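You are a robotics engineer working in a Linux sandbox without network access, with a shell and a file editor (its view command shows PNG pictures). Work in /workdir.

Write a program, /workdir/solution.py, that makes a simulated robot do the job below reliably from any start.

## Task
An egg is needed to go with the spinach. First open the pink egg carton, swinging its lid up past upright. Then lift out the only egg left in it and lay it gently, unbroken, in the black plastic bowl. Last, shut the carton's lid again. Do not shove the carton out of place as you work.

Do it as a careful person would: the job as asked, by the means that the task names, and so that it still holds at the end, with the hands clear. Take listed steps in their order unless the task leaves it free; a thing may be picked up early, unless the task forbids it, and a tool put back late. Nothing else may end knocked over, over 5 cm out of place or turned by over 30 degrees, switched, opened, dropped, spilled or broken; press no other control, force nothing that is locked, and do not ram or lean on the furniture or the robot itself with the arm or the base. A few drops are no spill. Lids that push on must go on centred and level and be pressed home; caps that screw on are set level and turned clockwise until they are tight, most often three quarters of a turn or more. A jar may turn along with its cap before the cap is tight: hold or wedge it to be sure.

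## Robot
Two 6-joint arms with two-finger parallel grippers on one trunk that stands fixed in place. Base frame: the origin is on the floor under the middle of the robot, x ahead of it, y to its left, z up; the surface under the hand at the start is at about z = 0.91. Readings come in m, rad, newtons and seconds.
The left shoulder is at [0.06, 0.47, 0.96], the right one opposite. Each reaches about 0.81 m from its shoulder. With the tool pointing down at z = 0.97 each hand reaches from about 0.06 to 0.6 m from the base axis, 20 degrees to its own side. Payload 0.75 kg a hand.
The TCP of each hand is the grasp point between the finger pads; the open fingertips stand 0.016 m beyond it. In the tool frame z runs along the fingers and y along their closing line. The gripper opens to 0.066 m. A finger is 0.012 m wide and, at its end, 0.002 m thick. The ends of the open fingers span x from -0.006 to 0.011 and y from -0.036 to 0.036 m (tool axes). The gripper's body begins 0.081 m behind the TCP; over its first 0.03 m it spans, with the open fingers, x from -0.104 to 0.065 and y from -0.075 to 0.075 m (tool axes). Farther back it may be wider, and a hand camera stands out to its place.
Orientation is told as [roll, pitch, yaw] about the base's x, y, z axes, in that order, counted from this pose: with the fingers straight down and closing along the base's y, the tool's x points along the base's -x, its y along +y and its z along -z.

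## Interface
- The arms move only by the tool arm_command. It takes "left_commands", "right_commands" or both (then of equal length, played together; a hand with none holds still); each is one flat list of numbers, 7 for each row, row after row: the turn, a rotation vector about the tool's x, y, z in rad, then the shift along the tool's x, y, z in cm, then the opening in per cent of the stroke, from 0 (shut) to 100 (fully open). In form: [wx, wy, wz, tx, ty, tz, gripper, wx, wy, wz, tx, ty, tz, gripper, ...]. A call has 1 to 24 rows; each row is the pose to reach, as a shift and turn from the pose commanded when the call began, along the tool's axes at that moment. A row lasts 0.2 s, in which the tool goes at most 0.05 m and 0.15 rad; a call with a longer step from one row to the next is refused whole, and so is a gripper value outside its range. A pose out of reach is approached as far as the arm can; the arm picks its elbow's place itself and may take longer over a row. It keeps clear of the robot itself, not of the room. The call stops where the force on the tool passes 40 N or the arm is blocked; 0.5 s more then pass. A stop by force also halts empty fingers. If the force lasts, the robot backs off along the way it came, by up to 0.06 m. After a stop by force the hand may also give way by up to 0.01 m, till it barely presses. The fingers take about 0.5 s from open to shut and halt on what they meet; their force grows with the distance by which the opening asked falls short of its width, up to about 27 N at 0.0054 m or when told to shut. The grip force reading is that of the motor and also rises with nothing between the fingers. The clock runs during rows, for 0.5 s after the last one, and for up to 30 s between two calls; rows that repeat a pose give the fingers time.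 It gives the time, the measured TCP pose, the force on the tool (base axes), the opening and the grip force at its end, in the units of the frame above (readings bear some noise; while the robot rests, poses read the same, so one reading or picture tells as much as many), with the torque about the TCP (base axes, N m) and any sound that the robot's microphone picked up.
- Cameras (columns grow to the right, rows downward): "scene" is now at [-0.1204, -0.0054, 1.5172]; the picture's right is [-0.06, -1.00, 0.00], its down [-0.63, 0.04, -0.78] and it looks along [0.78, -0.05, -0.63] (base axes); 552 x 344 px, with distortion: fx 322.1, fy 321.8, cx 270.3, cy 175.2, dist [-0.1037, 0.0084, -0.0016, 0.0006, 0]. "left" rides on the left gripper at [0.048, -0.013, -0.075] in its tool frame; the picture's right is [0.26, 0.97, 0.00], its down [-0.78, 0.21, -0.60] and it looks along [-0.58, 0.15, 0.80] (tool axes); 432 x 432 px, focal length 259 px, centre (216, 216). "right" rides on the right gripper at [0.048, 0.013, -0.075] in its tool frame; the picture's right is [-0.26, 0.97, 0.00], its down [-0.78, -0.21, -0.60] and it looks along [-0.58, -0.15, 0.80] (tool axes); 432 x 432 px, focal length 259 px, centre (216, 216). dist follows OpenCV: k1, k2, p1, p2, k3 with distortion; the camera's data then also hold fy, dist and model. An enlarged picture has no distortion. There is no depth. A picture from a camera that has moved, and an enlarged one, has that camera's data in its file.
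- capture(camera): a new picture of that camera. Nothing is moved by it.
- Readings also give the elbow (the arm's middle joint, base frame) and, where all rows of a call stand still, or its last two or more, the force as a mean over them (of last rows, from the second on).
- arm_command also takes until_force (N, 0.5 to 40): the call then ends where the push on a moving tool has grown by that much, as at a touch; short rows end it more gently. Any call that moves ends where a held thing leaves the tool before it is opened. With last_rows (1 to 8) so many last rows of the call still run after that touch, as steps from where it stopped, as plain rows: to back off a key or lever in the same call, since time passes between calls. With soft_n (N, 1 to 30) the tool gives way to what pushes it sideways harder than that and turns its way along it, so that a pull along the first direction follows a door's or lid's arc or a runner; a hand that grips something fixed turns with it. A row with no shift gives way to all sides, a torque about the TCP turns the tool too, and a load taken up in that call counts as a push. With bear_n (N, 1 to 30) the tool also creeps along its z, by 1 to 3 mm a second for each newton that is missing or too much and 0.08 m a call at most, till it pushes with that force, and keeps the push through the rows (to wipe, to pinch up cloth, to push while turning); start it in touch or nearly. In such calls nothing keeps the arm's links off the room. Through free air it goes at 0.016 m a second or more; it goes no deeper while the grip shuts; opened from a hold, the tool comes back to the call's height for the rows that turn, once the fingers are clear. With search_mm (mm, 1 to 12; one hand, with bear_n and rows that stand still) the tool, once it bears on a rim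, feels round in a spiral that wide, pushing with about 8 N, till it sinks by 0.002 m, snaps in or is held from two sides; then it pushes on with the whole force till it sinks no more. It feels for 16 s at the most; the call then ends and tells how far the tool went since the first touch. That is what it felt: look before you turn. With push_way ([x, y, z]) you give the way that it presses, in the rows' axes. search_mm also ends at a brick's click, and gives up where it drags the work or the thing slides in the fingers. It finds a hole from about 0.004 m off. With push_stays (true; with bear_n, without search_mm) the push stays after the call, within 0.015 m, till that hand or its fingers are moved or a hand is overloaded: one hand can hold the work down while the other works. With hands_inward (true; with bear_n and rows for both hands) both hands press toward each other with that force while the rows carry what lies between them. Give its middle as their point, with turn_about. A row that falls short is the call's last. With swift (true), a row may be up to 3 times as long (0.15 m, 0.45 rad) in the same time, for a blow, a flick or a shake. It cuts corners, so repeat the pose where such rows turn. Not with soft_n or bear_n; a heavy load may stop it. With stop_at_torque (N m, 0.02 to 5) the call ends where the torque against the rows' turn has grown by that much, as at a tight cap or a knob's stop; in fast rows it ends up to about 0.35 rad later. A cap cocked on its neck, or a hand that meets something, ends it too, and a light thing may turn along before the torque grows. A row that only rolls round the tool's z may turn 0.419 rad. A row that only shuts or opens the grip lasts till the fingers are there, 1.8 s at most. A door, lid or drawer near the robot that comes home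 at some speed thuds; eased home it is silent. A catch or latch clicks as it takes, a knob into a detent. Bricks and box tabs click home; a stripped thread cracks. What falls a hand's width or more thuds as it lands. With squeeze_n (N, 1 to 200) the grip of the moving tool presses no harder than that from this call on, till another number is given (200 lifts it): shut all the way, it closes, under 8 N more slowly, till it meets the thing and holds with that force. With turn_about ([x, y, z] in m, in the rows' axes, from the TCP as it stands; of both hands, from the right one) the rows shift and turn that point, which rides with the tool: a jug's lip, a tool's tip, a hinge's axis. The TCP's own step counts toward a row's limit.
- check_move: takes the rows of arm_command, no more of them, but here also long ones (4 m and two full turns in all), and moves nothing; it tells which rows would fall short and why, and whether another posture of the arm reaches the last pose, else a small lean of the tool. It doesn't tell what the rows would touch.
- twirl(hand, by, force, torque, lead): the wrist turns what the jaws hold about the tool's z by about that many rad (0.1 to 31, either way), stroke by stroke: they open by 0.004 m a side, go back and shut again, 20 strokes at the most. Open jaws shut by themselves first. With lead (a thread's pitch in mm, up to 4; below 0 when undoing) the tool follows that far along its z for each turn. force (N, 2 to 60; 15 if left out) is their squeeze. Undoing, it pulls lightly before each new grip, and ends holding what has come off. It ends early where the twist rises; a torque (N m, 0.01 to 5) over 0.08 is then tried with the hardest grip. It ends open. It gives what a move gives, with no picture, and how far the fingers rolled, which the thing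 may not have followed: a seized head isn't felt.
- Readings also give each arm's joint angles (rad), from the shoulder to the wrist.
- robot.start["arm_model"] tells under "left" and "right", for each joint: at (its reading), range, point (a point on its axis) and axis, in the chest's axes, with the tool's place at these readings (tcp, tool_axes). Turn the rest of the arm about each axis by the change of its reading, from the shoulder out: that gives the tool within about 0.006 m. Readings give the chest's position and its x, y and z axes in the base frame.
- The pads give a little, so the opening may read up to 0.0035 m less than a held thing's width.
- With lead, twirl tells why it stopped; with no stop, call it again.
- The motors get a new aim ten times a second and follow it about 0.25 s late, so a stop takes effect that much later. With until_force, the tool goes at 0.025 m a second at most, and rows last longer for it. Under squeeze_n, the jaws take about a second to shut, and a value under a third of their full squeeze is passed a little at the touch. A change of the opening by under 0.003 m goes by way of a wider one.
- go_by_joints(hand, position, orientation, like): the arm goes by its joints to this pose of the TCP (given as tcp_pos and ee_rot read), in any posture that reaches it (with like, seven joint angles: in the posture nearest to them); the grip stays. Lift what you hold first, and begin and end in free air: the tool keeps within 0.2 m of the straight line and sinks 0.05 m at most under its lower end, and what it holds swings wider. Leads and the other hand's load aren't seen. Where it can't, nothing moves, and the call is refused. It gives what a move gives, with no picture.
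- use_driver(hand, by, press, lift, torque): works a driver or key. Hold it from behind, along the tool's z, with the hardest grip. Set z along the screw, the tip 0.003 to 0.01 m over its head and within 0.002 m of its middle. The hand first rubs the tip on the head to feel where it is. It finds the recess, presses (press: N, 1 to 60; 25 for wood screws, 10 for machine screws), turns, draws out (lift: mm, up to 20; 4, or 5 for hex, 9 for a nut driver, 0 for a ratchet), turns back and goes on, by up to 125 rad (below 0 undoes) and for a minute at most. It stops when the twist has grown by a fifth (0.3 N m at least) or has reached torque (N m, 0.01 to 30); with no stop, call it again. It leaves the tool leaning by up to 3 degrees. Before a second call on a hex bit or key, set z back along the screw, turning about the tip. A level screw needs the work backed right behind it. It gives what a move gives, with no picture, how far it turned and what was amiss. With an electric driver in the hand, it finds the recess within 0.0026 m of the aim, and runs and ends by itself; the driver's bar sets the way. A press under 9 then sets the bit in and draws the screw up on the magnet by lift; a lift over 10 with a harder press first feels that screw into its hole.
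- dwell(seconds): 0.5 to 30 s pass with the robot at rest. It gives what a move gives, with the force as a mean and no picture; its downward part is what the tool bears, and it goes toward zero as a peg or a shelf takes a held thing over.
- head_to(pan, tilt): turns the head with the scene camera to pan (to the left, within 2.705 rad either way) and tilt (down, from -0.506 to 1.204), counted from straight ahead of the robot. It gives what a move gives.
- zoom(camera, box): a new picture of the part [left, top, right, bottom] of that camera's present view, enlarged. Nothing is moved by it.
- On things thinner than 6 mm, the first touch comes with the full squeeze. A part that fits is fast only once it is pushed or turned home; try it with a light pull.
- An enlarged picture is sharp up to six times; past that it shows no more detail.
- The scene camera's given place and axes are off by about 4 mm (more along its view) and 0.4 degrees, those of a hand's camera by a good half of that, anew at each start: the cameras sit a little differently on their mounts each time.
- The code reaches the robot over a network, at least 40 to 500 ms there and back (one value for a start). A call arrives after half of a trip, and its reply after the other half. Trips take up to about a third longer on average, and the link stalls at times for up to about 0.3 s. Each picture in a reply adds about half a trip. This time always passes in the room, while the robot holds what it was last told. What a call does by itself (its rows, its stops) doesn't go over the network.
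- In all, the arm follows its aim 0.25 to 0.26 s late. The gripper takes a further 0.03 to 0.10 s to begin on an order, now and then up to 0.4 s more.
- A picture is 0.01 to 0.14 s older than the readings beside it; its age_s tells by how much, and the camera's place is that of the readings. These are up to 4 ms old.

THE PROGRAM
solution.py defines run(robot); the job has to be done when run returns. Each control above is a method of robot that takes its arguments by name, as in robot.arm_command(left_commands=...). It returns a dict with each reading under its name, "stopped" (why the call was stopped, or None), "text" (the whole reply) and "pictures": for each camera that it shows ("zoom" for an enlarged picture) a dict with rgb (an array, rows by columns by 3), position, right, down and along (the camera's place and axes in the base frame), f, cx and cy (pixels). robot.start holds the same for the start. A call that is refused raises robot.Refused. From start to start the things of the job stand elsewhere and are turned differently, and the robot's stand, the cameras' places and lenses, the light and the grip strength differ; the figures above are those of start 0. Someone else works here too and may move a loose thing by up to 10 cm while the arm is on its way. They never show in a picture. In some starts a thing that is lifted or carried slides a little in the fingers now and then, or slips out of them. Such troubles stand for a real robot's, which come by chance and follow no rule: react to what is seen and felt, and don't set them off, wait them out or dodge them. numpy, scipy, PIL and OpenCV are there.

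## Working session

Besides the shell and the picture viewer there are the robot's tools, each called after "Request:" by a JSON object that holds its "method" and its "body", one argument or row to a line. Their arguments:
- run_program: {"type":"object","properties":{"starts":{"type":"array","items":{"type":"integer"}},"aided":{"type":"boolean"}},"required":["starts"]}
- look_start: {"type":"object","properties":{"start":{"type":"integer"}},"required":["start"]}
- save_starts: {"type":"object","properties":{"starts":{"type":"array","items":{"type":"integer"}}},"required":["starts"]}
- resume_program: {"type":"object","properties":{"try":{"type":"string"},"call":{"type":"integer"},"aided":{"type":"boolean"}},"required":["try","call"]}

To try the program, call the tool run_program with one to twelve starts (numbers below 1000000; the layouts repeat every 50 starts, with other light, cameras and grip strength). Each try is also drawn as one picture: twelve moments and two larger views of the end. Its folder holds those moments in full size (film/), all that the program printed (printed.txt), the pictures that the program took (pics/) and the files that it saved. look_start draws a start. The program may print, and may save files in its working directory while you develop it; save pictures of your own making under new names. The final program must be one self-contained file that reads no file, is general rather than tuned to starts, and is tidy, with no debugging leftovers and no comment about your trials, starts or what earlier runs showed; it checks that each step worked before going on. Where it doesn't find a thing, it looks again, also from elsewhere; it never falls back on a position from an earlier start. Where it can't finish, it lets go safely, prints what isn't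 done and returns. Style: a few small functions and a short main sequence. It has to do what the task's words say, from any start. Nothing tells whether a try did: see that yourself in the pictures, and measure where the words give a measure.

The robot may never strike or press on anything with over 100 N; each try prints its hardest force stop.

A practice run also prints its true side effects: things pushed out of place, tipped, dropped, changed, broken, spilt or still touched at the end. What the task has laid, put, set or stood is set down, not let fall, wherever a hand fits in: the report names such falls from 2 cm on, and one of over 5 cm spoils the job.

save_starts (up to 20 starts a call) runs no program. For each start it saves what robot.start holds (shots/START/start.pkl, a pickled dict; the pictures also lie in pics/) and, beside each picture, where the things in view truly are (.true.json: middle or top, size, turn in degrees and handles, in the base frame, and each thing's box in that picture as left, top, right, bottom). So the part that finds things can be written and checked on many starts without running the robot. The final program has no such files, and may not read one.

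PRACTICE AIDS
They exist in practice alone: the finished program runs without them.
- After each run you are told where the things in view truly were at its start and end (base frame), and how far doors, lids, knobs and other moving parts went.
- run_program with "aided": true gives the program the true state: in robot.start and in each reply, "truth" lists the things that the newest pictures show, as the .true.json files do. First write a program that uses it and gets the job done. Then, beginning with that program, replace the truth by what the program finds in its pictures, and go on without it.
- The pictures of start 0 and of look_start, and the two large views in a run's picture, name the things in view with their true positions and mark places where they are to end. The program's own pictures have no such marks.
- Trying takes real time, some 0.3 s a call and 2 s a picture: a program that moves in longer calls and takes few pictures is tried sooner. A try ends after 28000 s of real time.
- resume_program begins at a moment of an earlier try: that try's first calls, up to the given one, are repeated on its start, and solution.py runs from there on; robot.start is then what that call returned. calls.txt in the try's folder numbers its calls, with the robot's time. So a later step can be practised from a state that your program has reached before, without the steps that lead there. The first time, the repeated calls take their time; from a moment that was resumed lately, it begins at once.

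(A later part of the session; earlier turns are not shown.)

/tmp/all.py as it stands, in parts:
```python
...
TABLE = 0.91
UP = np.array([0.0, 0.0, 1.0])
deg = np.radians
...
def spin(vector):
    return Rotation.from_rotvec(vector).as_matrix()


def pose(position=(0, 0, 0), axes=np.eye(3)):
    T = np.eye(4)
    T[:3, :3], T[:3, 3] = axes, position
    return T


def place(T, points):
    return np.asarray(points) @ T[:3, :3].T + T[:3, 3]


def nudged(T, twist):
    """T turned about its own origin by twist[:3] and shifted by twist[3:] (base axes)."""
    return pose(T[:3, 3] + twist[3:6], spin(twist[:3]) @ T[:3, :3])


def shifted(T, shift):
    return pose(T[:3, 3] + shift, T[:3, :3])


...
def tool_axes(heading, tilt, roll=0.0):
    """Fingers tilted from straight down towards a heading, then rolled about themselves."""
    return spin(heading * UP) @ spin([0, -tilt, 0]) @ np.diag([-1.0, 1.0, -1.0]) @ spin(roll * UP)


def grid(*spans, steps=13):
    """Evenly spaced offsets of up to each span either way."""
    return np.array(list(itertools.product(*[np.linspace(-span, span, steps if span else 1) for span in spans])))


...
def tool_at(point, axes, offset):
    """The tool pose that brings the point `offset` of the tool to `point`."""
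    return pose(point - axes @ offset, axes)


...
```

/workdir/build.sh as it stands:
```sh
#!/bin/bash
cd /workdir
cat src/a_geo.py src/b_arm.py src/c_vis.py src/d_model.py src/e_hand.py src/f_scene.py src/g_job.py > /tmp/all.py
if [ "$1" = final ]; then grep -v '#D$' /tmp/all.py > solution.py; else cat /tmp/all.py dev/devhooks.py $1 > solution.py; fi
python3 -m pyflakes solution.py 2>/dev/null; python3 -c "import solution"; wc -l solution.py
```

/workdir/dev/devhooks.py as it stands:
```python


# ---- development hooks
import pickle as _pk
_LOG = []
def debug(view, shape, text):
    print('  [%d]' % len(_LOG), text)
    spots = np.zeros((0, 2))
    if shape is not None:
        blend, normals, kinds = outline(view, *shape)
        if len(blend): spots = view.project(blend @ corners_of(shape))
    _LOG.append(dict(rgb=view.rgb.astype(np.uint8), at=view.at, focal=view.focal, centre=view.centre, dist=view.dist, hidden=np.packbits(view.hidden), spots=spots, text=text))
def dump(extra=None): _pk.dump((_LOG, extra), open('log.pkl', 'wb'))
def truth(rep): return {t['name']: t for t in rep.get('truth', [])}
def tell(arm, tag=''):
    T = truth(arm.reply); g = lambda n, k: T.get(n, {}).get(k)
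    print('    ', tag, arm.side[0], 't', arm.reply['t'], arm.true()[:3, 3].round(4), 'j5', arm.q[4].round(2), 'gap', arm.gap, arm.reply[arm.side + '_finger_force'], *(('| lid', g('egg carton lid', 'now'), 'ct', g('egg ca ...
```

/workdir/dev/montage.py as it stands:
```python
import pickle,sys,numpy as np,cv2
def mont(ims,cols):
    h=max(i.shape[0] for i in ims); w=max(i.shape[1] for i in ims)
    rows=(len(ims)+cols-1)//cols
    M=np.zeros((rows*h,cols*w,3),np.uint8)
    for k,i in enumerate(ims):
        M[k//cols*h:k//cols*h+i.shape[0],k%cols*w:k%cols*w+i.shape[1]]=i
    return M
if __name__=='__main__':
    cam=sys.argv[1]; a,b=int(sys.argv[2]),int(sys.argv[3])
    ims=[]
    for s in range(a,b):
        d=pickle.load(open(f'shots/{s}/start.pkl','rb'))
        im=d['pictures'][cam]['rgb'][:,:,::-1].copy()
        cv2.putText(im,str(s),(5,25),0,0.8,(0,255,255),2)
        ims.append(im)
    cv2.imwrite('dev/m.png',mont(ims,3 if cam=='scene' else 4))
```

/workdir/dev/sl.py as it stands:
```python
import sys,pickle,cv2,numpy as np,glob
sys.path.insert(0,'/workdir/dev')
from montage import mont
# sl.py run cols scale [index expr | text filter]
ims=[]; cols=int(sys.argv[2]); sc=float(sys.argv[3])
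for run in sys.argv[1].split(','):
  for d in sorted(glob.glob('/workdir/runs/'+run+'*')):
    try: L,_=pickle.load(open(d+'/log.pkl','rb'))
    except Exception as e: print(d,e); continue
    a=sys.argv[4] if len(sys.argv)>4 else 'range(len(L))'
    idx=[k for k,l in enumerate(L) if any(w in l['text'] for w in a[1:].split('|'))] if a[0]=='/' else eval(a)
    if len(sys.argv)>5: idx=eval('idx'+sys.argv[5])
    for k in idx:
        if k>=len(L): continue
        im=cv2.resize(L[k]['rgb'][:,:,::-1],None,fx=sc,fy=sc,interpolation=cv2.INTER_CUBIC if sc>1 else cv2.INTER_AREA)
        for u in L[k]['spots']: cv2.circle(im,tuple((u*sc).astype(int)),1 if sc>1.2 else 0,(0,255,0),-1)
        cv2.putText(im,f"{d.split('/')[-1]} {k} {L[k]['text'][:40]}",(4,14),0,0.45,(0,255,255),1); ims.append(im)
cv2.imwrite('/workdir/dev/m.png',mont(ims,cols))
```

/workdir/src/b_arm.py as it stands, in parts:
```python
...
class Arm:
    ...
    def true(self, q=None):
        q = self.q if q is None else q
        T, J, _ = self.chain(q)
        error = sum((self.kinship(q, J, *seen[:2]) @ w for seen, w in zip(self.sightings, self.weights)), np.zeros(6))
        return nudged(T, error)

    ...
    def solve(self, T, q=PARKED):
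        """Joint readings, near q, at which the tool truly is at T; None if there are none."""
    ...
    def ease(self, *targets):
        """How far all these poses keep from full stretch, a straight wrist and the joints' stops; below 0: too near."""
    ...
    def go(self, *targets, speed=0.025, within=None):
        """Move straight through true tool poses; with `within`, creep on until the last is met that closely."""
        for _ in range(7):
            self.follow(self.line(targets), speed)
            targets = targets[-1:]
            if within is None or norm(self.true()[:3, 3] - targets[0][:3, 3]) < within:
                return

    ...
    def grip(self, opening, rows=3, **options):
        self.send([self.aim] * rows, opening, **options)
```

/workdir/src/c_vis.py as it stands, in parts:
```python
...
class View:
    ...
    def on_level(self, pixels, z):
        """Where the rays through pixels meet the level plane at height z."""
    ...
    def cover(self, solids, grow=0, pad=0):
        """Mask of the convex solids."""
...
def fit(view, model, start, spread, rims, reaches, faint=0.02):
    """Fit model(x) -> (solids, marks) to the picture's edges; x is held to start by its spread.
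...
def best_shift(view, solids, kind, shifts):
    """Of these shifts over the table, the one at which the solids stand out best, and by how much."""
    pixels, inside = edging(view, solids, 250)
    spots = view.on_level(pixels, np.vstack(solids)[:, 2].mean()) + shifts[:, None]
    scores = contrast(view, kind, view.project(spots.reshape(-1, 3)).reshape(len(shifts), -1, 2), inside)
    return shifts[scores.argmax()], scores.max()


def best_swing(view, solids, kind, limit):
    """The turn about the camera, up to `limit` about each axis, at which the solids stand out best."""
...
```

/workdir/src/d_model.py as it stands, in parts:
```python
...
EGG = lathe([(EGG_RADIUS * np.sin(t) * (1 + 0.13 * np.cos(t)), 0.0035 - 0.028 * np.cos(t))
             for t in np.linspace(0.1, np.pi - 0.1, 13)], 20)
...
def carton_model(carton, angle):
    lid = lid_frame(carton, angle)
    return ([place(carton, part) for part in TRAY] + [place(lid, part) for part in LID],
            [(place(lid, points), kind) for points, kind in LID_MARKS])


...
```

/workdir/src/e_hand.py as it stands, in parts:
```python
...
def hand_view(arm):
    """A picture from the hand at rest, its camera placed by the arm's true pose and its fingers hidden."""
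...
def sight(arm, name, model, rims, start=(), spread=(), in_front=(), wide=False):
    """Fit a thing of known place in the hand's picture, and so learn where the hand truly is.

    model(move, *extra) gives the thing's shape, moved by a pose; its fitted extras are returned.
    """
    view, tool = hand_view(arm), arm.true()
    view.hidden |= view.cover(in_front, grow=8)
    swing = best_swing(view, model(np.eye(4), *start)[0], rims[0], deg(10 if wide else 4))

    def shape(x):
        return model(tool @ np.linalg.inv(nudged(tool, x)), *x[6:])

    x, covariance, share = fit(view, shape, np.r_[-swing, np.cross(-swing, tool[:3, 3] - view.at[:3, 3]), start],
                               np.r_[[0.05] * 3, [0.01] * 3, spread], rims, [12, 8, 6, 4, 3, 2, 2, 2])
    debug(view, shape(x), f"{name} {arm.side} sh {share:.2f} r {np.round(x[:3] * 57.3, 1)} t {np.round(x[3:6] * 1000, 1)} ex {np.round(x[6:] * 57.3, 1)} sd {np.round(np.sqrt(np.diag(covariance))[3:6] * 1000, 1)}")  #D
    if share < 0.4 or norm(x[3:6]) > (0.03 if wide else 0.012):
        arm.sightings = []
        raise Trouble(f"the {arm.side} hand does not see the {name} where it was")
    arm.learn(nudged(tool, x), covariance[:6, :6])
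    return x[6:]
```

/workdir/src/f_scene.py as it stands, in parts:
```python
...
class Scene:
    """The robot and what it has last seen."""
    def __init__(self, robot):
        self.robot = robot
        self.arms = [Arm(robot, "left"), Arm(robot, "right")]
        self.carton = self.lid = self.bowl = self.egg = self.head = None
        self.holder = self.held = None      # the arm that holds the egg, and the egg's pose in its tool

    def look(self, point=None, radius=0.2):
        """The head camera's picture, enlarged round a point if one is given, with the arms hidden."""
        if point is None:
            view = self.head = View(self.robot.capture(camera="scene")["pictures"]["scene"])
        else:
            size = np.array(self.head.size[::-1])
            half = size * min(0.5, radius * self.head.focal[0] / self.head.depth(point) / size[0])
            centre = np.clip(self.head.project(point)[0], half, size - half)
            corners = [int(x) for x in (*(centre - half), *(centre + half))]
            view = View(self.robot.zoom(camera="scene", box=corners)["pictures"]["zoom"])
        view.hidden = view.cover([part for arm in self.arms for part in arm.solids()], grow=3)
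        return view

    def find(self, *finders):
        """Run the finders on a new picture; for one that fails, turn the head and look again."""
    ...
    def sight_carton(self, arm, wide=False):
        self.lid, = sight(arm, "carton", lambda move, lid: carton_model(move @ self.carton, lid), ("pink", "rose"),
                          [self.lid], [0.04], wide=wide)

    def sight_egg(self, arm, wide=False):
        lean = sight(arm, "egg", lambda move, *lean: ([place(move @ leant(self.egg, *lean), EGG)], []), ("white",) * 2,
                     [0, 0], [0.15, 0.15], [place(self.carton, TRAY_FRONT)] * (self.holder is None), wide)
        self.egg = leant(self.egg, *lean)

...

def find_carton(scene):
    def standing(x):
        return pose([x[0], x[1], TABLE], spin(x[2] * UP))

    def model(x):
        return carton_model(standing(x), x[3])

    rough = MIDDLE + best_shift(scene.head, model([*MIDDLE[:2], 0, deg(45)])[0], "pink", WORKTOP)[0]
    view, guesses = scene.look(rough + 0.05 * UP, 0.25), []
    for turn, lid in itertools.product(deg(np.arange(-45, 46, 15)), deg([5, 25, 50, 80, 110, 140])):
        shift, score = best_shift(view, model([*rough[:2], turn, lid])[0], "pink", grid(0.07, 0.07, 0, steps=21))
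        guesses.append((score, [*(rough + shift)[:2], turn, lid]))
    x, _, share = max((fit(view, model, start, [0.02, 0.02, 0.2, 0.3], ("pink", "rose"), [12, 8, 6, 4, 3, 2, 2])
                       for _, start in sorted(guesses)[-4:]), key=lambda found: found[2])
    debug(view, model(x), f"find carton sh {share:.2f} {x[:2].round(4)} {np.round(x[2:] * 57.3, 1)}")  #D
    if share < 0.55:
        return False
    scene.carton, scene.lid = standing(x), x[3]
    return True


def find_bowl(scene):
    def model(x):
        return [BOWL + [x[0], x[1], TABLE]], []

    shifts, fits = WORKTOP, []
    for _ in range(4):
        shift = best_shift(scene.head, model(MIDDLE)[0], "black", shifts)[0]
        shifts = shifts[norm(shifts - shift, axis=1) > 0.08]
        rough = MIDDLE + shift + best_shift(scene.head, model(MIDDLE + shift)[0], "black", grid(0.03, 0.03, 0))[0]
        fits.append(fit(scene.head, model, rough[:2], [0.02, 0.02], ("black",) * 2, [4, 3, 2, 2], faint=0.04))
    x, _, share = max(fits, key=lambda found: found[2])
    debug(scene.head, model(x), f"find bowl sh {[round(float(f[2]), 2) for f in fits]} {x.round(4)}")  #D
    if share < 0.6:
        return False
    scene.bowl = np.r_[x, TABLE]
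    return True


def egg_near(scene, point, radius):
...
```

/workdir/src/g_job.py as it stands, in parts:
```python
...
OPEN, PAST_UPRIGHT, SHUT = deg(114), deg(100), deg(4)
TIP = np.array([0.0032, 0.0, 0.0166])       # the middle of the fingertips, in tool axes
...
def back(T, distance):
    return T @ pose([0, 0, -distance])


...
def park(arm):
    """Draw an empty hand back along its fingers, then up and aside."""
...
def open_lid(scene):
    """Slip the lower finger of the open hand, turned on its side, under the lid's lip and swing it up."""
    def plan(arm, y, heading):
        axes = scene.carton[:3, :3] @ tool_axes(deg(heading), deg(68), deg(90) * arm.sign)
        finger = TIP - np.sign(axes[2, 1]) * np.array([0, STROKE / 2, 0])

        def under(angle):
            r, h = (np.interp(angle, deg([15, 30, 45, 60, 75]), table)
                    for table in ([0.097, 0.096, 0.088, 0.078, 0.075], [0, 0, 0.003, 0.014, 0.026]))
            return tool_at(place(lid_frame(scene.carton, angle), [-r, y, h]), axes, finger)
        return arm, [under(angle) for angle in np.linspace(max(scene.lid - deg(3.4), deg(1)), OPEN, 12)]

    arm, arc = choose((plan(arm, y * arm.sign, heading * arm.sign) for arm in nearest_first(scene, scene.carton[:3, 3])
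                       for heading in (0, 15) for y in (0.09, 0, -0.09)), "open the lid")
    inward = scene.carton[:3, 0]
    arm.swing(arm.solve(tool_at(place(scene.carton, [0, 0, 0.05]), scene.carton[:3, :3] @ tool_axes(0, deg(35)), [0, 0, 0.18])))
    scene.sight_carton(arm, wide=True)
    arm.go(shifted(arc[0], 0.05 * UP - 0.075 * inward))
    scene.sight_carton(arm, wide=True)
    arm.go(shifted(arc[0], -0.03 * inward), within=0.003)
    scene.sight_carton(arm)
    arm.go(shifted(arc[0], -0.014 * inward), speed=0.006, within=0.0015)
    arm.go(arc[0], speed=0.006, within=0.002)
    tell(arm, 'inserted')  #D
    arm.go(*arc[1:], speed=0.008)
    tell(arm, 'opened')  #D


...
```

View /workdir/dev/m.png

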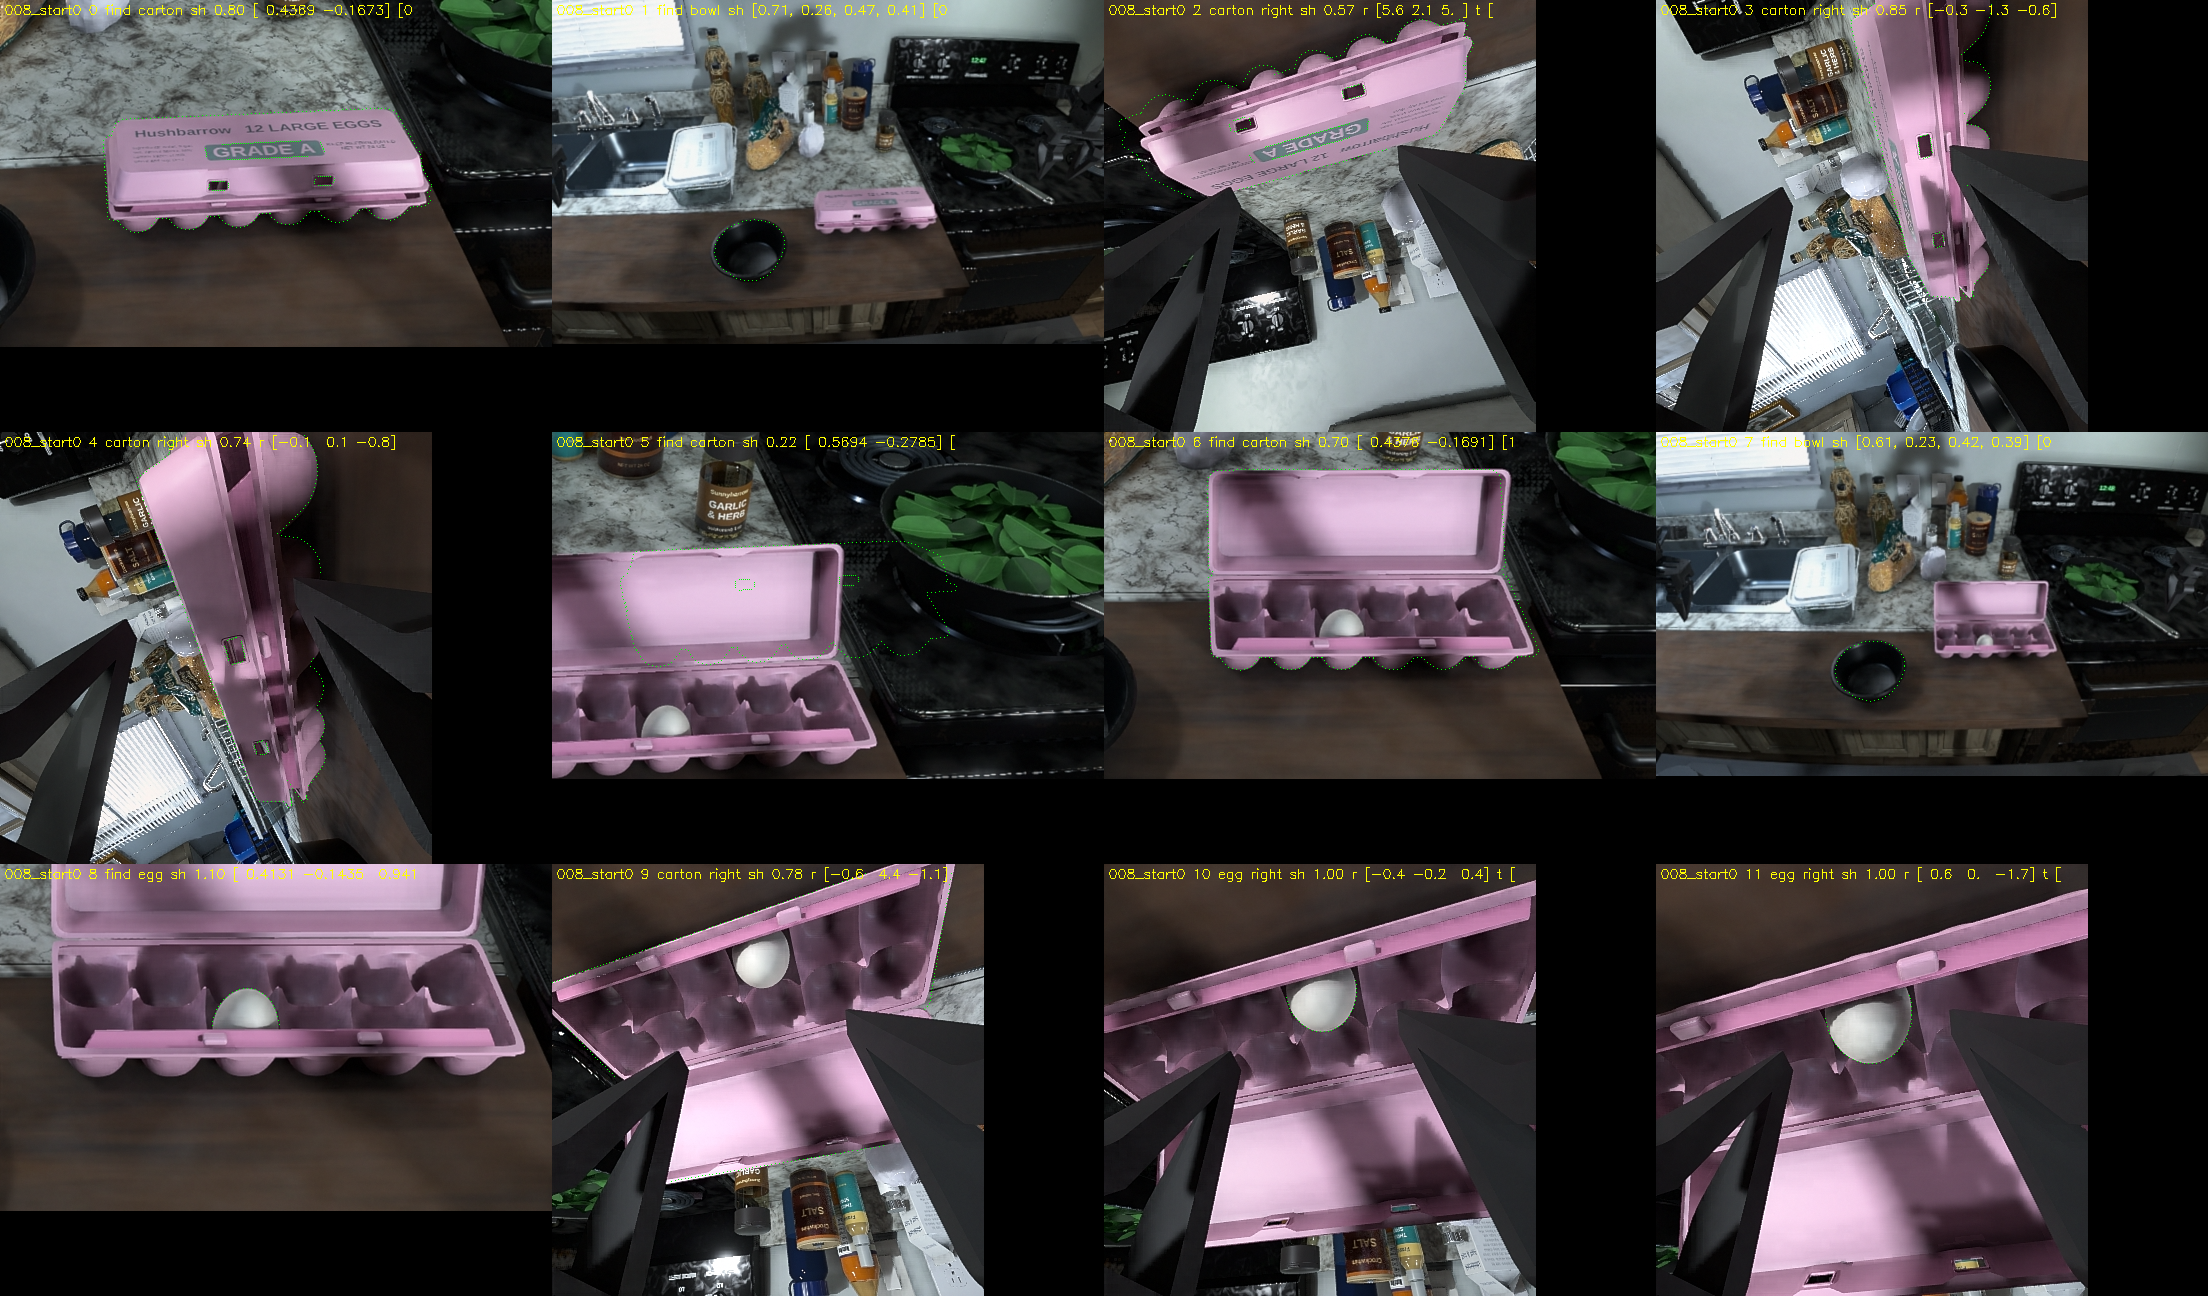

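```bash
cd /workdir && python3 - <<'E'
h=open('src/e_hand.py').read()
old=h[h.index("    swing = best_swing(view, model(np.eye(4)"):h.index("    debug(view, shape(x)")]
new='''
    def shape(x):
        return model(tool @ np.linalg.inv(nudged(tool, x)), *x[6:])

    def fit_from(nearer):
        x = np.r_[0, 0, 0, nearer * tool[:3, 2], start]
        swing = best_swing(view, shape(x)[0], rims[0], deg(12 if wide else 4))
        x[:6] -= np.r_[swing, np.cross(swing, tool[:3, 3] - view.at[:3, 3])]
        return fit(view, shape, x, np.r_[[0.05] * 3, [0.01] * 3, spread], rims, [16, 12, 8, 6, 4, 3, 2, 2, 2])

    x, covariance, share = max(map(fit_from, (0, -0.015, 0.015) if wide else (0,)), key=lambda found: round(found[2], 1))
'''
h=h.replace(old,new)
open('src/e_hand.py','w').write(h)
s=open('src/f_scene.py').read()
old=s[s.index("def find_carton"):s.index("def find_bowl")]
new='''def find_carton(scene):
    """Fit the carton from where it was last seen, else from the pinkest patch.

    Its known size also tells how far the head camera sits off along its view.
    """
    count, _, patches, middles = cv2.connectedComponentsWithStats((scene.head.maps["pink"] > 0.08).astype(np.uint8))
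    if count < 2:
        return False
    rough = scene.head.on_level(middles[1 + patches[1:, cv2.CC_STAT_AREA].argmax()], TABLE + 0.05)[0]
    view = scene.look(rough, 0.27)

    def standing(x):
        return pose([x[0], x[1], TABLE], spin(x[2] * UP))

    def model(x):
        return carton_model(shifted(standing(x), -x[4] * view.at[:3, 2]), x[3])

    def fit_from(start, lid_spread=0.3, depth_spread=0.015):
        return fit(view, model, start, [0.02, 0.02, 0.2, lid_spread, depth_spread], ("pink", "rose"), [12, 8, 6, 4, 3, 2, 2])

    share = 0
    if scene.carton is not None:
        x, _, share = fit_from([*scene.carton[:2, 3], np.arctan2(*scene.carton[1::-1, 0]), scene.lid, 0], 0.02, 0.001)
    if share < 0.7:
        guesses = []
        for turn, lid in itertools.product(deg(np.arange(-45, 46, 15)), deg([5, 25, 50, 80, 110])):
            shift, score = best_shift(view, model([*rough[:2], turn, lid, 0])[0], "pink", grid(0.09, 0.06, 0, steps=21))
            guesses.append((score, [*(rough + shift)[:2], turn, lid, 0]))
        x, _, share = max((fit_from(start) for _, start in sorted(guesses)[-4:]), key=lambda found: found[2])
    debug(view, model(x), f"find carton sh {share:.2f} {x[:2].round(4)} {np.round(x[2:4] * 57.3, 1)} {x[4]:.4f}")  #D
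    if share < 0.6:
        return False
    scene.carton, scene.lid = standing(x), x[3]
    scene.head_error += x[4] * view.at[:3, 2]
    scene.head.at[:3, 3] += x[4] * view.at[:3, 2]
    return True


'''
s=s.replace(old,new)
s=s.replace('''        view.hidden = view.cover([part for arm''','''        view.at[:3, 3] += self.head_error
        view.hidden = view.cover([part for arm''')
s=s.replace('''        self.holder = self.held = None ''','''        self.head_error = np.zeros(3)
        self.holder = self.held = None ''')
open('src/f_scene.py','w').write(s)
g=open('src/g_job.py').read()
g=g.replace('''    tell(arm, 'opened')  #D
''','''    scene.lid = OPEN
    tell(arm, 'opened')  #D
''')
open('src/g_job.py','w').write(g)
E
cat > dev/e6.py <<'E'
def main(robot):
    scene = Scene(robot)
    for arm in scene.arms: park(arm)
    scene.find(find_carton, find_bowl); open_lid(scene); park(arm)
    scene.find(find_carton, find_bowl, find_egg)
    centre = scene.egg[:3, 3]
    T = tool_at(centre, tool_axes(0, deg(12)), TIP)
    arm.swing(arm.solve(shifted(back(T, .08), 0.04 * UP))); scene.sight_carton(arm, wide=True)
    arm.go(back(T, .08)); scene.sight_egg(arm)
    arm.go(back(T, .035), speed=.012, within=.003); scene.sight_egg(arm)
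    for dz in (.014, .011, .008, .006, .004, .002, 0, -.002):
        arm.go(shifted(T, dz * UP), speed=.005, within=.0012)
        z0 = place(arm.true(), TIP) - scene.carton[:3, 3]
        arm.grip(0, rows=7, squeeze_n=4); tell(arm, 'tip %s -> %s' % (z0.round(4), (place(arm.true(), TIP) - scene.carton[:3, 3]).round(4)))
        if dz == .004: debug(hand_view(arm), ([place(scene.egg, EGG)], []), 'held')
        arm.grip(100)
    arm.go(back(T, .04))
    # probe an empty wall and the flap with shut fingers
    arm.grip(0, rows=7, squeeze_n=10)
    for x, y in ((-.024, -.048), (-.034, -.048), (-.014, -.048), (-.024, -.072), (-.041, -.072)):
        P = lambda z: tool_at(place(scene.carton, [x, y, z]), tool_axes(0, deg(12)), TIP)
        arm.go(shifted(arm.true(), (TABLE + .09 - arm.true()[2, 3]) * UP), P(.07)); arm.go(P(.055), within=.0015)
        out = []
        for z in np.arange(.05, .015, -.005):
            arm.go(P(z), speed=.004); p = place(arm.true(), TIP) - scene.carton[:3, 3]; out.append((p * 1000).round().astype(int).tolist())
            if p[2] - z > .005: break
        tell(arm, (x, y)); print(out)
    arm.go(back(arm.true(), .06))
E
./build.sh dev/e6.py
```

```text
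958 solution.py
```

Request:
{"method": "run_program", "body": {
  "starts": [0],
  "aided": true
}}

```text
start 0: the program crashed; ended at 180 s after 97 calls; force stops 0; side effects: egg carton is still touched; egg is still touched; picture: runs/009_start0/film.png
truly, at the start (base frame, m): egg carton lid middle [0.453, -0.17, 0.979], turned to 6.8 degrees (shut 0.0, open 165.0); black plastic bowl middle [0.338, 0.123, 0.939], turned -74.0 degrees; egg carton middle [0.45, -0.17, 0.93], turned -90.0 degrees; spinach leaf middle [0.596, 0.322, 0.918], turned -69.0 degrees; salad tub lid middle [0.675, 0.298, 0.999], turned 11.0 degrees
truly, at the end (base frame, m): egg carton lid middle [0.548, -0.168, 0.987], turned to 116.7 degrees (shut 0.0, open 165.0); egg middle [0.426, -0.144, 0.945], turned -137.0 degrees; black plastic bowl middle [0.338, 0.123, 0.939], turned -74.0 degrees; egg carton middle [0.451, -0.168, 0.93], turned -90.0 degrees; seasoning jar middle [0.78, -0.27, 0.973], turned -90.0 degrees; crumpled clear bag middle [0.787, -0.028, 0.951]; seasoning jar flip lid middle [0.78, -0.27, 1.04], turned to -0.0 degrees (shut 0.0, open 150.0); spinach leaf middle [0.657, -0.453, 0.973], turned 84.0 degrees; spinach leaf middle [0.664, -0.456, 0.979], turned 80.0 degrees; spinach leaf middle [0.572, -0.517, 0.979], turned 10.0 degrees; spinach leaf middle [0.596, 0.322, 0.918], turned -69.0 degrees; spinach leaf middle [0.703, -0.465, 0.978], turned 36.0 degrees; spinach leaf middle [0.629, -0.514, 0.971], turned -22.0 degrees; spinach leaf middle [0.666, -0.504, 0.973], turned 89.0 degrees; spinach leaf middle [0.67, -0.506, 0.965], turned 59.0 degrees; frying pan middle [0.574, -0.547, 0.979], turned -78.0 degrees
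truly, parts that move: egg carton lid turns from 0 (shut) to 165 (open) degrees: 6.8 at the start, 6.8 to 116.7 on the way, 116.7 at the end; seasoning jar flip lid turns from 0 (shut) to 150 (open) degrees: -0 at the start, -0 to -0 on the way, -0 at the end
] [0.3275 0.1244]
  [13] find egg sh 1.10 [ 0.4146 -0.1443  0.9417] [0. 0. 1.]
  [14] carton right sh 0.96 r [ 0.5  0.2 -0.8] t [6.7 0.5 0.4] ex [114.9] sd [1.2 1.8 1. ]
  [15] egg right sh 1.00 r [-2.2 -0.5  1. ] t [ 1.6 -1.6 -0.2] ex [-1.4 -0.9] sd [4.3 3.9 3.1]
  [16] egg right sh 1.00 r [ 0.3 -0.6 -0.4] t [0.6 0.2 0.4] ex [ 1.9 -0.8] sd [3.1 2.4 2. ]
     tip [-0.0238  0.0195  0.0456] -> [-0.0248  0.0202  0.0461] r t 116.3 [ 0.4122 -0.1439  0.973 ] j5 1.31 gap 0.0364 3.1 | lid 115.0 ct [0.45, -0.171, 0.93] -90.0 egg [0.426, -0.147, 0.945] 2 
     tip [-0.0221  0.0198  0.0436] -> [-0.0222  0.0198  0.043 ] r t 124.1 [ 0.4146 -0.1443  0.9699] j5 1.3 gap 0.0382 5.8 | lid 115.1 ct [0.45, -0.171, 0.93] -90.0 egg [0.426, -0.147, 0.945] 3 
     tip [-0.0239  0.0187  0.0387] -> [-0.0243  0.0183  0.0391] r t 140.1 [ 0.4128 -0.1456  0.966 ] j5 1.3 gap 0.0398 3.0 | lid 115.3 ct [0.45, -0.172, 0.93] -90.0 egg [0.426, -0.148, 0.945] 3 
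     tip [-0.0228  0.0191  0.0368] -> [-0.0219  0.0174  0.037 ] r t 154.7 [ 0.4151 -0.1465  0.9639] j5 1.29 gap 0.0406 3.6 | lid 115.4 ct [0.45, -0.173, 0.93] -90.0 egg [0.426, -0.149, 0.945] 3 
     tip [-0.0224  0.019   0.0361] -> [-0.0235  0.02    0.0354] r t 162.1 [ 0.4135 -0.1441  0.9623] j5 1.28 gap 0.0407 3.1 | lid 115.6 ct [0.45, -0.171, 0.93] -90.0 egg [0.426, -0.147, 0.945] 3 
  [17] held
     tip [-0.0223  0.0201  0.0336] -> [-0.0224  0.0194  0.031 ] r t 170.5 [ 0.4145 -0.1446  0.9579] j5 1.27 gap 0.0525 6.2 | lid 115.8 ct [0.45, -0.171, 0.93] -90.0 egg [0.426, -0.147, 0.945] 4 
Traceback (most recent call last):
  File "solution.py", line 912, in run
    try: main(robot)
         ~~~~^^^^^^^
  File "solution.py", line 944, in main
    arm.grip(0, rows=7, squeeze_n=4); tell(arm, 'tip %s -> %s' % (z0.round(4), (place(arm.true(), TIP) - scene.carton[:3, 3]).round(4)))
    ~~~~~~~~^^^^^^^^^^^^^^^^^^^^^^^^
  File "solution.py", line 236, in grip
    self.send([self.aim] * rows, opening, **options)
    ~~~~~~~~~^^^^^^^^^^^^^^^^^^^^^^^^^^^^^^^^^^^^^^^
  File "solution.py", line 189, in send
    raise Trouble(f"the {self.side} arm was stopped: {self.reply['stopped']}")
<run_path>.Trouble: the right arm was stopped: stopped in row 5 (right hand): the held thing left the tool; the commanded pose is now the measured one
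```

```bash
cd /workdir && cut -c1-230 runs/009_start0/printed.txt; python3 dev/sl.py 009 4 1
```

```text
  [0] find carton sh 0.95 [ 0.4354 -0.1681] [0.1 6.9] -0.0087
  [1] find bowl sh [0.55, 0.26, 0.52, 0.42] [0.3259 0.1248]
  [2] find bowl sh [0.58, 0.42, 0.16, 0.37] [0.3259 0.1251]
  [3] find bowl sh [0.65, 0.17, 0.22, 0.32] [0.329  0.1303]
   plan open the lid right 0.33 0
  [4] carton right sh 0.87 r [3.9 2.5 1.8] t [-25.8   7.8   1. ] ex [7.] sd [1.6 1.6 1.8]
  [5] carton right sh 0.89 r [-1.6  1.   0.9] t [-12.    0.9  -5.1] ex [6.7] sd [1.  1.1 2.2]
  [6] carton right sh 0.73 r [-0.2  0.6 -0.4] t [-0.  -1.  -1.6] ex [6.7] sd [0.5 0.4 1.2]
     inserted r t 43.9 [ 0.3893 -0.2536  0.9933] j5 0.88 gap 0.0661 0.0 | lid 6.8 ct [0.45, -0.17, 0.93] -90.0 egg [0.426, -0.146, 0.945] 1 
     opened r t 52.4 [ 0.5399 -0.2546  1.0429] j5 0.6 gap 0.0661 0.0 | lid 114.8 ct [0.45, -0.17, 0.93] -90.0 egg [0.426, -0.146, 0.945] 2 
  [7] find carton sh 0.87 [ 0.4372 -0.164 ] [1.000e-01 1.149e+02] -0.0004
  [8] find bowl sh [0.49, 0.14, 0.31, 0.12] [0.3272 0.1284]
  [9] find bowl sh [0.58, 0.45, 0.34, 0.31] [0.3255 0.1233]
  [10] find bowl sh [0.49, 0.25, 0.12, 0.14] [0.3273 0.1263]
  [11] find bowl sh [0.59, 0.43, 0.15, 0.16] [0.3251 0.1177]
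  [12] find bowl sh [0.6, 0.19, 0.4, 0.24] [0.3275 0.1244]
  [13] find egg sh 1.10 [ 0.4146 -0.1443  0.9417] [0. 0. 1.]
  [14] carton right sh 0.96 r [ 0.5  0.2 -0.8] t [6.7 0.5 0.4] ex [114.9] sd [1.2 1.8 1. ]
  [15] egg right sh 1.00 r [-2.2 -0.5  1. ] t [ 1.6 -1.6 -0.2] ex [-1.4 -0.9] sd [4.3 3.9 3.1]
  [16] egg right sh 1.00 r [ 0.3 -0.6 -0.4] t [0.6 0.2 0.4] ex [ 1.9 -0.8] sd [3.1 2.4 2. ]
     tip [-0.0238  0.0195  0.0456] -> [-0.0248  0.0202  0.0461] r t 116.3 [ 0.4122 -0.1439  0.973 ] j5 1.31 gap 0.0364 3.1 | lid 115.0 ct [0.45, -0.171, 0.93] -90.0 egg [0.426, -0.147, 0.945] 2 
     tip [-0.0221  0.0198  0.0436] -> [-0.0222  0.0198  0.043 ] r t 124.1 [ 0.4146 -0.1443  0.9699] j5 1.3 gap 0.0382 5.8 | lid 115.1 ct [0.45, -0.171, 0.93] -90.0 egg [0.426, -0.147, 0.945] 3 
     tip [-0.0239  0.0187  0.0387] -> [-0.0243  0.0183  0.0391] r t 140.1 [ 0.4128 -0.1456  0.966 ] j5 1.3 gap 0.0398 3.0 | lid 115.3 ct [0.45, -0.172, 0.93] -90.0 egg [0.426, -0.148, 0.945] 3 
     tip [-0.0228  0.0191  0.0368] -> [-0.0219  0.0174  0.037 ] r t 154.7 [ 0.4151 -0.1465  0.9639] j5 1.29 gap 0.0406 3.6 | lid 115.4 ct [0.45, -0.173, 0.93] -90.0 egg [0.426, -0.149, 0.945] 3 
     tip [-0.0224  0.019   0.0361] -> [-0.0235  0.02    0.0354] r t 162.1 [ 0.4135 -0.1441  0.9623] j5 1.28 gap 0.0407 3.1 | lid 115.6 ct [0.45, -0.171, 0.93] -90.0 egg [0.426, -0.147, 0.945] 3 
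  [17] held
     tip [-0.0223  0.0201  0.0336] -> [-0.0224  0.0194  0.031 ] r t 170.5 [ 0.4145 -0.1446  0.9579] j5 1.27 gap 0.0525 6.2 | lid 115.8 ct [0.45, -0.171, 0.93] -90.0 egg [0.426, -0.147, 0.945] 4 
Traceback (most recent call last):
  File "solution.py", line 912, in run
    try: main(robot)
         ~~~~^^^^^^^
  File "solution.py", line 944, in main
    arm.grip(0, rows=7, squeeze_n=4); tell(arm, 'tip %s -> %s' % (z0.round(4), (place(arm.true(), TIP) - scene.carton[:3, 3]).round(4)))
    ~~~~~~~~^^^^^^^^^^^^^^^^^^^^^^^^
  File "solution.py", line 236, in grip
    self.send([self.aim] * rows, opening, **options)
    ~~~~~~~~~^^^^^^^^^^^^^^^^^^^^^^^^^^^^^^^^^^^^^^^
  File "solution.py", line 189, in send
    raise Trouble(f"the {self.side} arm was stopped: {self.reply['stopped']}")
<run_path>.Trouble: the right arm was stopped: stopped in row 5 (right hand): the held thing left the tool; the commanded pose is now the measured one
```

```bash
cd /workdir && cat > dev/e7.py <<'E'
def main(robot):
    scene = Scene(robot)
    for arm in scene.arms: park(arm)
    b = np.array(truth(robot.start)['black plastic bowl']['centre']); b[2] = TABLE
    scene.find(find_carton)
    debug(scene.look(b + .03 * UP, .12), None, 'bowl zoom')
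    left = scene.arms[0]
    for tilt, d in ((10, .12), (50, .12), (20, .05)):
        left.swing(left.solve(tool_at(b + .05 * UP, tool_axes(deg(-50), deg(tilt)), [0, 0, d]))); debug(hand_view(left), None, 'bowl hand')
    park(left)
    open_lid(scene)
    arm.go(tool_at(place(scene.carton, [0, -.05, .03]), tool_axes(0, deg(15)), [0, 0, .13])); scene.sight_carton(arm, wide=True)
    arm.go(tool_at(place(scene.carton, [0, -.07, .03]), tool_axes(0, deg(12)), [0, 0, .08])); scene.sight_carton(arm)
    arm.grip(0, rows=7, squeeze_n=10)
    for x, y, hd in ((-.024, -.072, 0), (-.024, -.048, 0), (-.033, -.048, 0), (-.015, -.048, 0), (0, -.072, 90), (0, -.048, 0), (-.042, -.072, 90),
                 (-.024 + .0155, -.072 + .0155, -45), (-.024 - .0135, -.072 - .0135, -45), (-.024, -.072 + .017, 0), (-.024, -.072 + .012, 0), (-.024 + .012, -.072 + .012, -45)):
        P = lambda z: tool_at(place(scene.carton, [x, y, z]), tool_axes(0, deg(12), deg(-hd)), TIP)
        if arm.ease(P(.06)) < 0: P = lambda z: tool_at(place(scene.carton, [x, y, z]), tool_axes(0, deg(12), deg(hd)), TIP)
        arm.go(shifted(arm.true(), (TABLE + .085 - arm.true()[2, 3]) * UP), P(.065)); arm.go(P(.052), speed=.005, within=.0015)
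        out = []
        for z in np.arange(.044, .005, -.006):
            arm.go(P(z), speed=.004); p = place(arm.true(), TIP) - scene.carton[:3, 3]; out.append((p * 1000).round().astype(int).tolist())
            if p[2] - z > .005: break
        print(np.round([x, y], 4), hd, truth(arm.reply).get('egg carton', {}).get('centre'), out)
    arm.go(back(arm.true(), .06))
E
./build.sh dev/e7.py
```

```text
955 solution.py
```

Request:
{"method": "run_program", "body": {
  "starts": [1],
  "aided": true
}}

```text
start 1: the program ran to its end; ended at 308 s after 180 calls; force stops 0; side effects: none; picture: runs/010_start1/film.png
truly, at the start (base frame, m): egg carton lid middle [0.503, -0.17, 0.979], turned to 6.8 degrees (shut 0.0, open 165.0); black plastic bowl middle [0.358, 0.136, 0.939], turned 107.0 degrees; egg carton middle [0.5, -0.17, 0.93], turned -90.0 degrees; spinach leaf middle [0.646, 0.322, 0.918], turned -69.0 degrees
truly, at the end (base frame, m): egg carton lid middle [0.607, -0.166, 0.977], turned to 129.3 degrees (shut 0.0, open 165.0); egg middle [0.479, -0.137, 0.944], turned -140.0 degrees; black plastic bowl middle [0.358, 0.136, 0.939], turned 107.0 degrees; egg carton middle [0.503, -0.162, 0.93], turned -92.0 degrees; spinach leaf middle [0.622, -0.517, 0.979], turned 10.0 degrees; seasoning jar middle [0.83, -0.27, 0.973], turned -90.0 degrees; seasoning jar flip lid middle [0.83, -0.27, 1.04], turned to -0.0 degrees (shut 0.0, open 150.0); frying pan middle [0.624, -0.547, 0.979], turned -78.0 degrees; spinach leaf middle [0.706, -0.526, 0.98], turned -91.0 degrees; spinach leaf middle [0.685, -0.55, 0.987], turned 29.0 degrees; crumpled clear bag middle [0.837, -0.028, 0.951]; spinach leaf middle [0.705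, -0.606, 0.981], turned -111.0 degrees
truly, parts that move: egg carton lid turns from 0 (shut) to 165 (open) degrees: 6.8 at the start, 6.8 to 129.3 on the way, 129.3 at the end; seasoning jar flip lid turns from 0 (shut) to 150 (open) degrees: -0 at the start, -0 to -0 on the way, -0 at the end
bowl hand
  [4] bowl hand
   plan open the lid right 0.25 0
  [5] carton right sh 0.92 r [-0.3 -1.2 -2. ] t [-1.1 -1.7  1. ] ex [6.] sd [1.7 1.2 1.7]
  [6] carton right sh 0.92 r [ 0.3 -0.9  0.1] t [3.7 0.2 1.6] ex [6.6] sd [0.9 0.8 2.2]
  [7] carton right sh 0.74 r [-0.   0.   0.1] t [2.1 1.  0.3] ex [5.8] sd [0.6 0.4 1.2]
     inserted r t 50.6 [ 0.4515 -0.2564  0.991 ] j5 0.72 gap 0.0661 0.1 | lid 6.8 ct [0.5, -0.17, 0.93] -90.0 egg [0.476, -0.146, 0.945] 1 
     opened r t 59.0 [ 0.6026 -0.2526  1.0442] j5 0.47 gap 0.0661 0.0 | lid 112.4 ct [0.501, -0.17, 0.93] -90.0 egg [0.477, -0.146, 0.945] 2 
  [8] carton right sh 1.00 r [-0.4  0.4 -0.4] t [-2.4 -0.5 -1.2] ex [114.] sd [1.4 1.5 1.6]
  [9] carton right sh 0.99 r [-0.2  0.1 -0.2] t [-0.2  1.1  0.2] ex [113.3] sd [0.8 0.9 1. ]
[-0.024 -0.072] 0 [0.5, -0.17, 0.931] [[-25, -73, 41], [-25, -74, 35], [-25, -72, 29], [-25, -72, 23], [-24, -73, 18], [-24, -73, 12], [-26, -72, 4]]
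[-0.024 -0.048] 0 [0.502, -0.169, 0.929] [[-25, -49, 41], [-25, -50, 35], [-25, -49, 30], [-24, -49, 29], [-23, -48, 29]]
[-0.033 -0.048] 0 [0.503, -0.168, 0.928] [[-34, -49, 41], [-34, -49, 35], [-34, -48, 31], [-33, -48, 29], [-32, -47, 29]]
[-0.015 -0.048] 0 [0.506, -0.155, 0.93] [[-16, -49, 42], [-17, -49, 35], [-17, -49, 31], [-16, -50, 23], [-14, -49, 22], [-12, -50, 15], [-16, -50, 3]]
[ 0.    -0.072] 90 [0.509, -0.163, 0.93] [[-1, -73, 41], [0, -73, 34], [-1, -72, 29], [-1, -72, 23], [-1, -72, 17], [0, -73, 12], [-2, -71, 4]]
[ 0.    -0.048] 0 [0.512, -0.161, 0.93] [[-2, -48, 42], [-1, -49, 35], [-1, -48, 27], [-2, -49, 21], [1, -47, 21], [0, -49, 17], [0, -50, 13]]
[-0.042 -0.072] 90 [0.513, -0.16, 0.93] [[-43, -72, 42], [-43, -72, 37], [-42, -74, 29], [-43, -71, 25], [-44, -73, 17], [-43, -74, 11], [-43, -73, 5]]
[-0.0085 -0.0565] -45 [0.509, -0.16, 0.935] [[-10, -58, 43], [-9, -57, 35], [-10, -58, 28], [-8, -57, 23], [-11, -57, 16], [-10, -57, 11], [-10, -59, 4]]
[-0.0375 -0.0855] -45 [0.511, -0.16, 0.927] [[-39, -86, 43], [-39, -86, 37], [-38, -85, 36], [-36, -85, 35]]
[-0.024 -0.055] 0 [0.506, -0.16, 0.933] [[-24, -57, 43], [-25, -56, 34], [-25, -55, 30], [-25, -56, 22], [-24, -57, 17], [-25, -56, 11], [-23, -54, 7]]
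[-0.024 -0.06 ] 0 [0.505, -0.161, 0.93] [[-24, -62, 44], [-25, -59, 36], [-24, -60, 29], [-25, -61, 22], [-25, -60, 18], [-25, -61, 11], [-22, -60, 7]]
[-0.012 -0.06 ] -45 [0.505, -0.161, 0.931] [[-13, -61, 41], [-13, -58, 35], [-13, -60, 28], [-10, -61, 24], [-14, -61, 16], [-13, -60, 11], [-14, -61, 4]]
```

```bash
cd /workdir && cut -c1-230 runs/010_start1/printed.txt; python3 dev/sl.py 010 4 1
```

```text
  [0] find carton sh 0.95 [ 0.4976 -0.1685] [0.3 6.5] -0.0038
  [1] bowl zoom
  [2] bowl hand
  [3] bowl hand
  [4] bowl hand
   plan open the lid right 0.25 0
  [5] carton right sh 0.92 r [-0.3 -1.2 -2. ] t [-1.1 -1.7  1. ] ex [6.] sd [1.7 1.2 1.7]
  [6] carton right sh 0.92 r [ 0.3 -0.9  0.1] t [3.7 0.2 1.6] ex [6.6] sd [0.9 0.8 2.2]
  [7] carton right sh 0.74 r [-0.   0.   0.1] t [2.1 1.  0.3] ex [5.8] sd [0.6 0.4 1.2]
     inserted r t 50.6 [ 0.4515 -0.2564  0.991 ] j5 0.72 gap 0.0661 0.1 | lid 6.8 ct [0.5, -0.17, 0.93] -90.0 egg [0.476, -0.146, 0.945] 1 
     opened r t 59.0 [ 0.6026 -0.2526  1.0442] j5 0.47 gap 0.0661 0.0 | lid 112.4 ct [0.501, -0.17, 0.93] -90.0 egg [0.477, -0.146, 0.945] 2 
  [8] carton right sh 1.00 r [-0.4  0.4 -0.4] t [-2.4 -0.5 -1.2] ex [114.] sd [1.4 1.5 1.6]
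  [9] carton right sh 0.99 r [-0.2  0.1 -0.2] t [-0.2  1.1  0.2] ex [113.3] sd [0.8 0.9 1. ]
[-0.024 -0.072] 0 [0.5, -0.17, 0.931] [[-25, -73, 41], [-25, -74, 35], [-25, -72, 29], [-25, -72, 23], [-24, -73, 18], [-24, -73, 12], [-26, -72, 4]]
[-0.024 -0.048] 0 [0.502, -0.169, 0.929] [[-25, -49, 41], [-25, -50, 35], [-25, -49, 30], [-24, -49, 29], [-23, -48, 29]]
[-0.033 -0.048] 0 [0.503, -0.168, 0.928] [[-34, -49, 41], [-34, -49, 35], [-34, -48, 31], [-33, -48, 29], [-32, -47, 29]]
[-0.015 -0.048] 0 [0.506, -0.155, 0.93] [[-16, -49, 42], [-17, -49, 35], [-17, -49, 31], [-16, -50, 23], [-14, -49, 22], [-12, -50, 15], [-16, -50, 3]]
[ 0.    -0.072] 90 [0.509, -0.163, 0.93] [[-1, -73, 41], [0, -73, 34], [-1, -72, 29], [-1, -72, 23], [-1, -72, 17], [0, -73, 12], [-2, -71, 4]]
[ 0.    -0.048] 0 [0.512, -0.161, 0.93] [[-2, -48, 42], [-1, -49, 35], [-1, -48, 27], [-2, -49, 21], [1, -47, 21], [0, -49, 17], [0, -50, 13]]
[-0.042 -0.072] 90 [0.513, -0.16, 0.93] [[-43, -72, 42], [-43, -72, 37], [-42, -74, 29], [-43, -71, 25], [-44, -73, 17], [-43, -74, 11], [-43, -73, 5]]
[-0.0085 -0.0565] -45 [0.509, -0.16, 0.935] [[-10, -58, 43], [-9, -57, 35], [-10, -58, 28], [-8, -57, 23], [-11, -57, 16], [-10, -57, 11], [-10, -59, 4]]
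[-0.0375 -0.0855] -45 [0.511, -0.16, 0.927] [[-39, -86, 43], [-39, -86, 37], [-38, -85, 36], [-36, -85, 35]]
[-0.024 -0.055] 0 [0.506, -0.16, 0.933] [[-24, -57, 43], [-25, -56, 34], [-25, -55, 30], [-25, -56, 22], [-24, -57, 17], [-25, -56, 11], [-23, -54, 7]]
[-0.024 -0.06 ] 0 [0.505, -0.161, 0.93] [[-24, -62, 44], [-25, -59, 36], [-24, -60, 29], [-25, -61, 22], [-25, -60, 18], [-25, -61, 11], [-22, -60, 7]]
[-0.012 -0.06 ] -45 [0.505, -0.161, 0.931] [[-13, -61, 41], [-13, -58, 35], [-13, -60, 28], [-10, -61, 24], [-14, -61, 16], [-13, -60, 11], [-14, -61, 4]]
```

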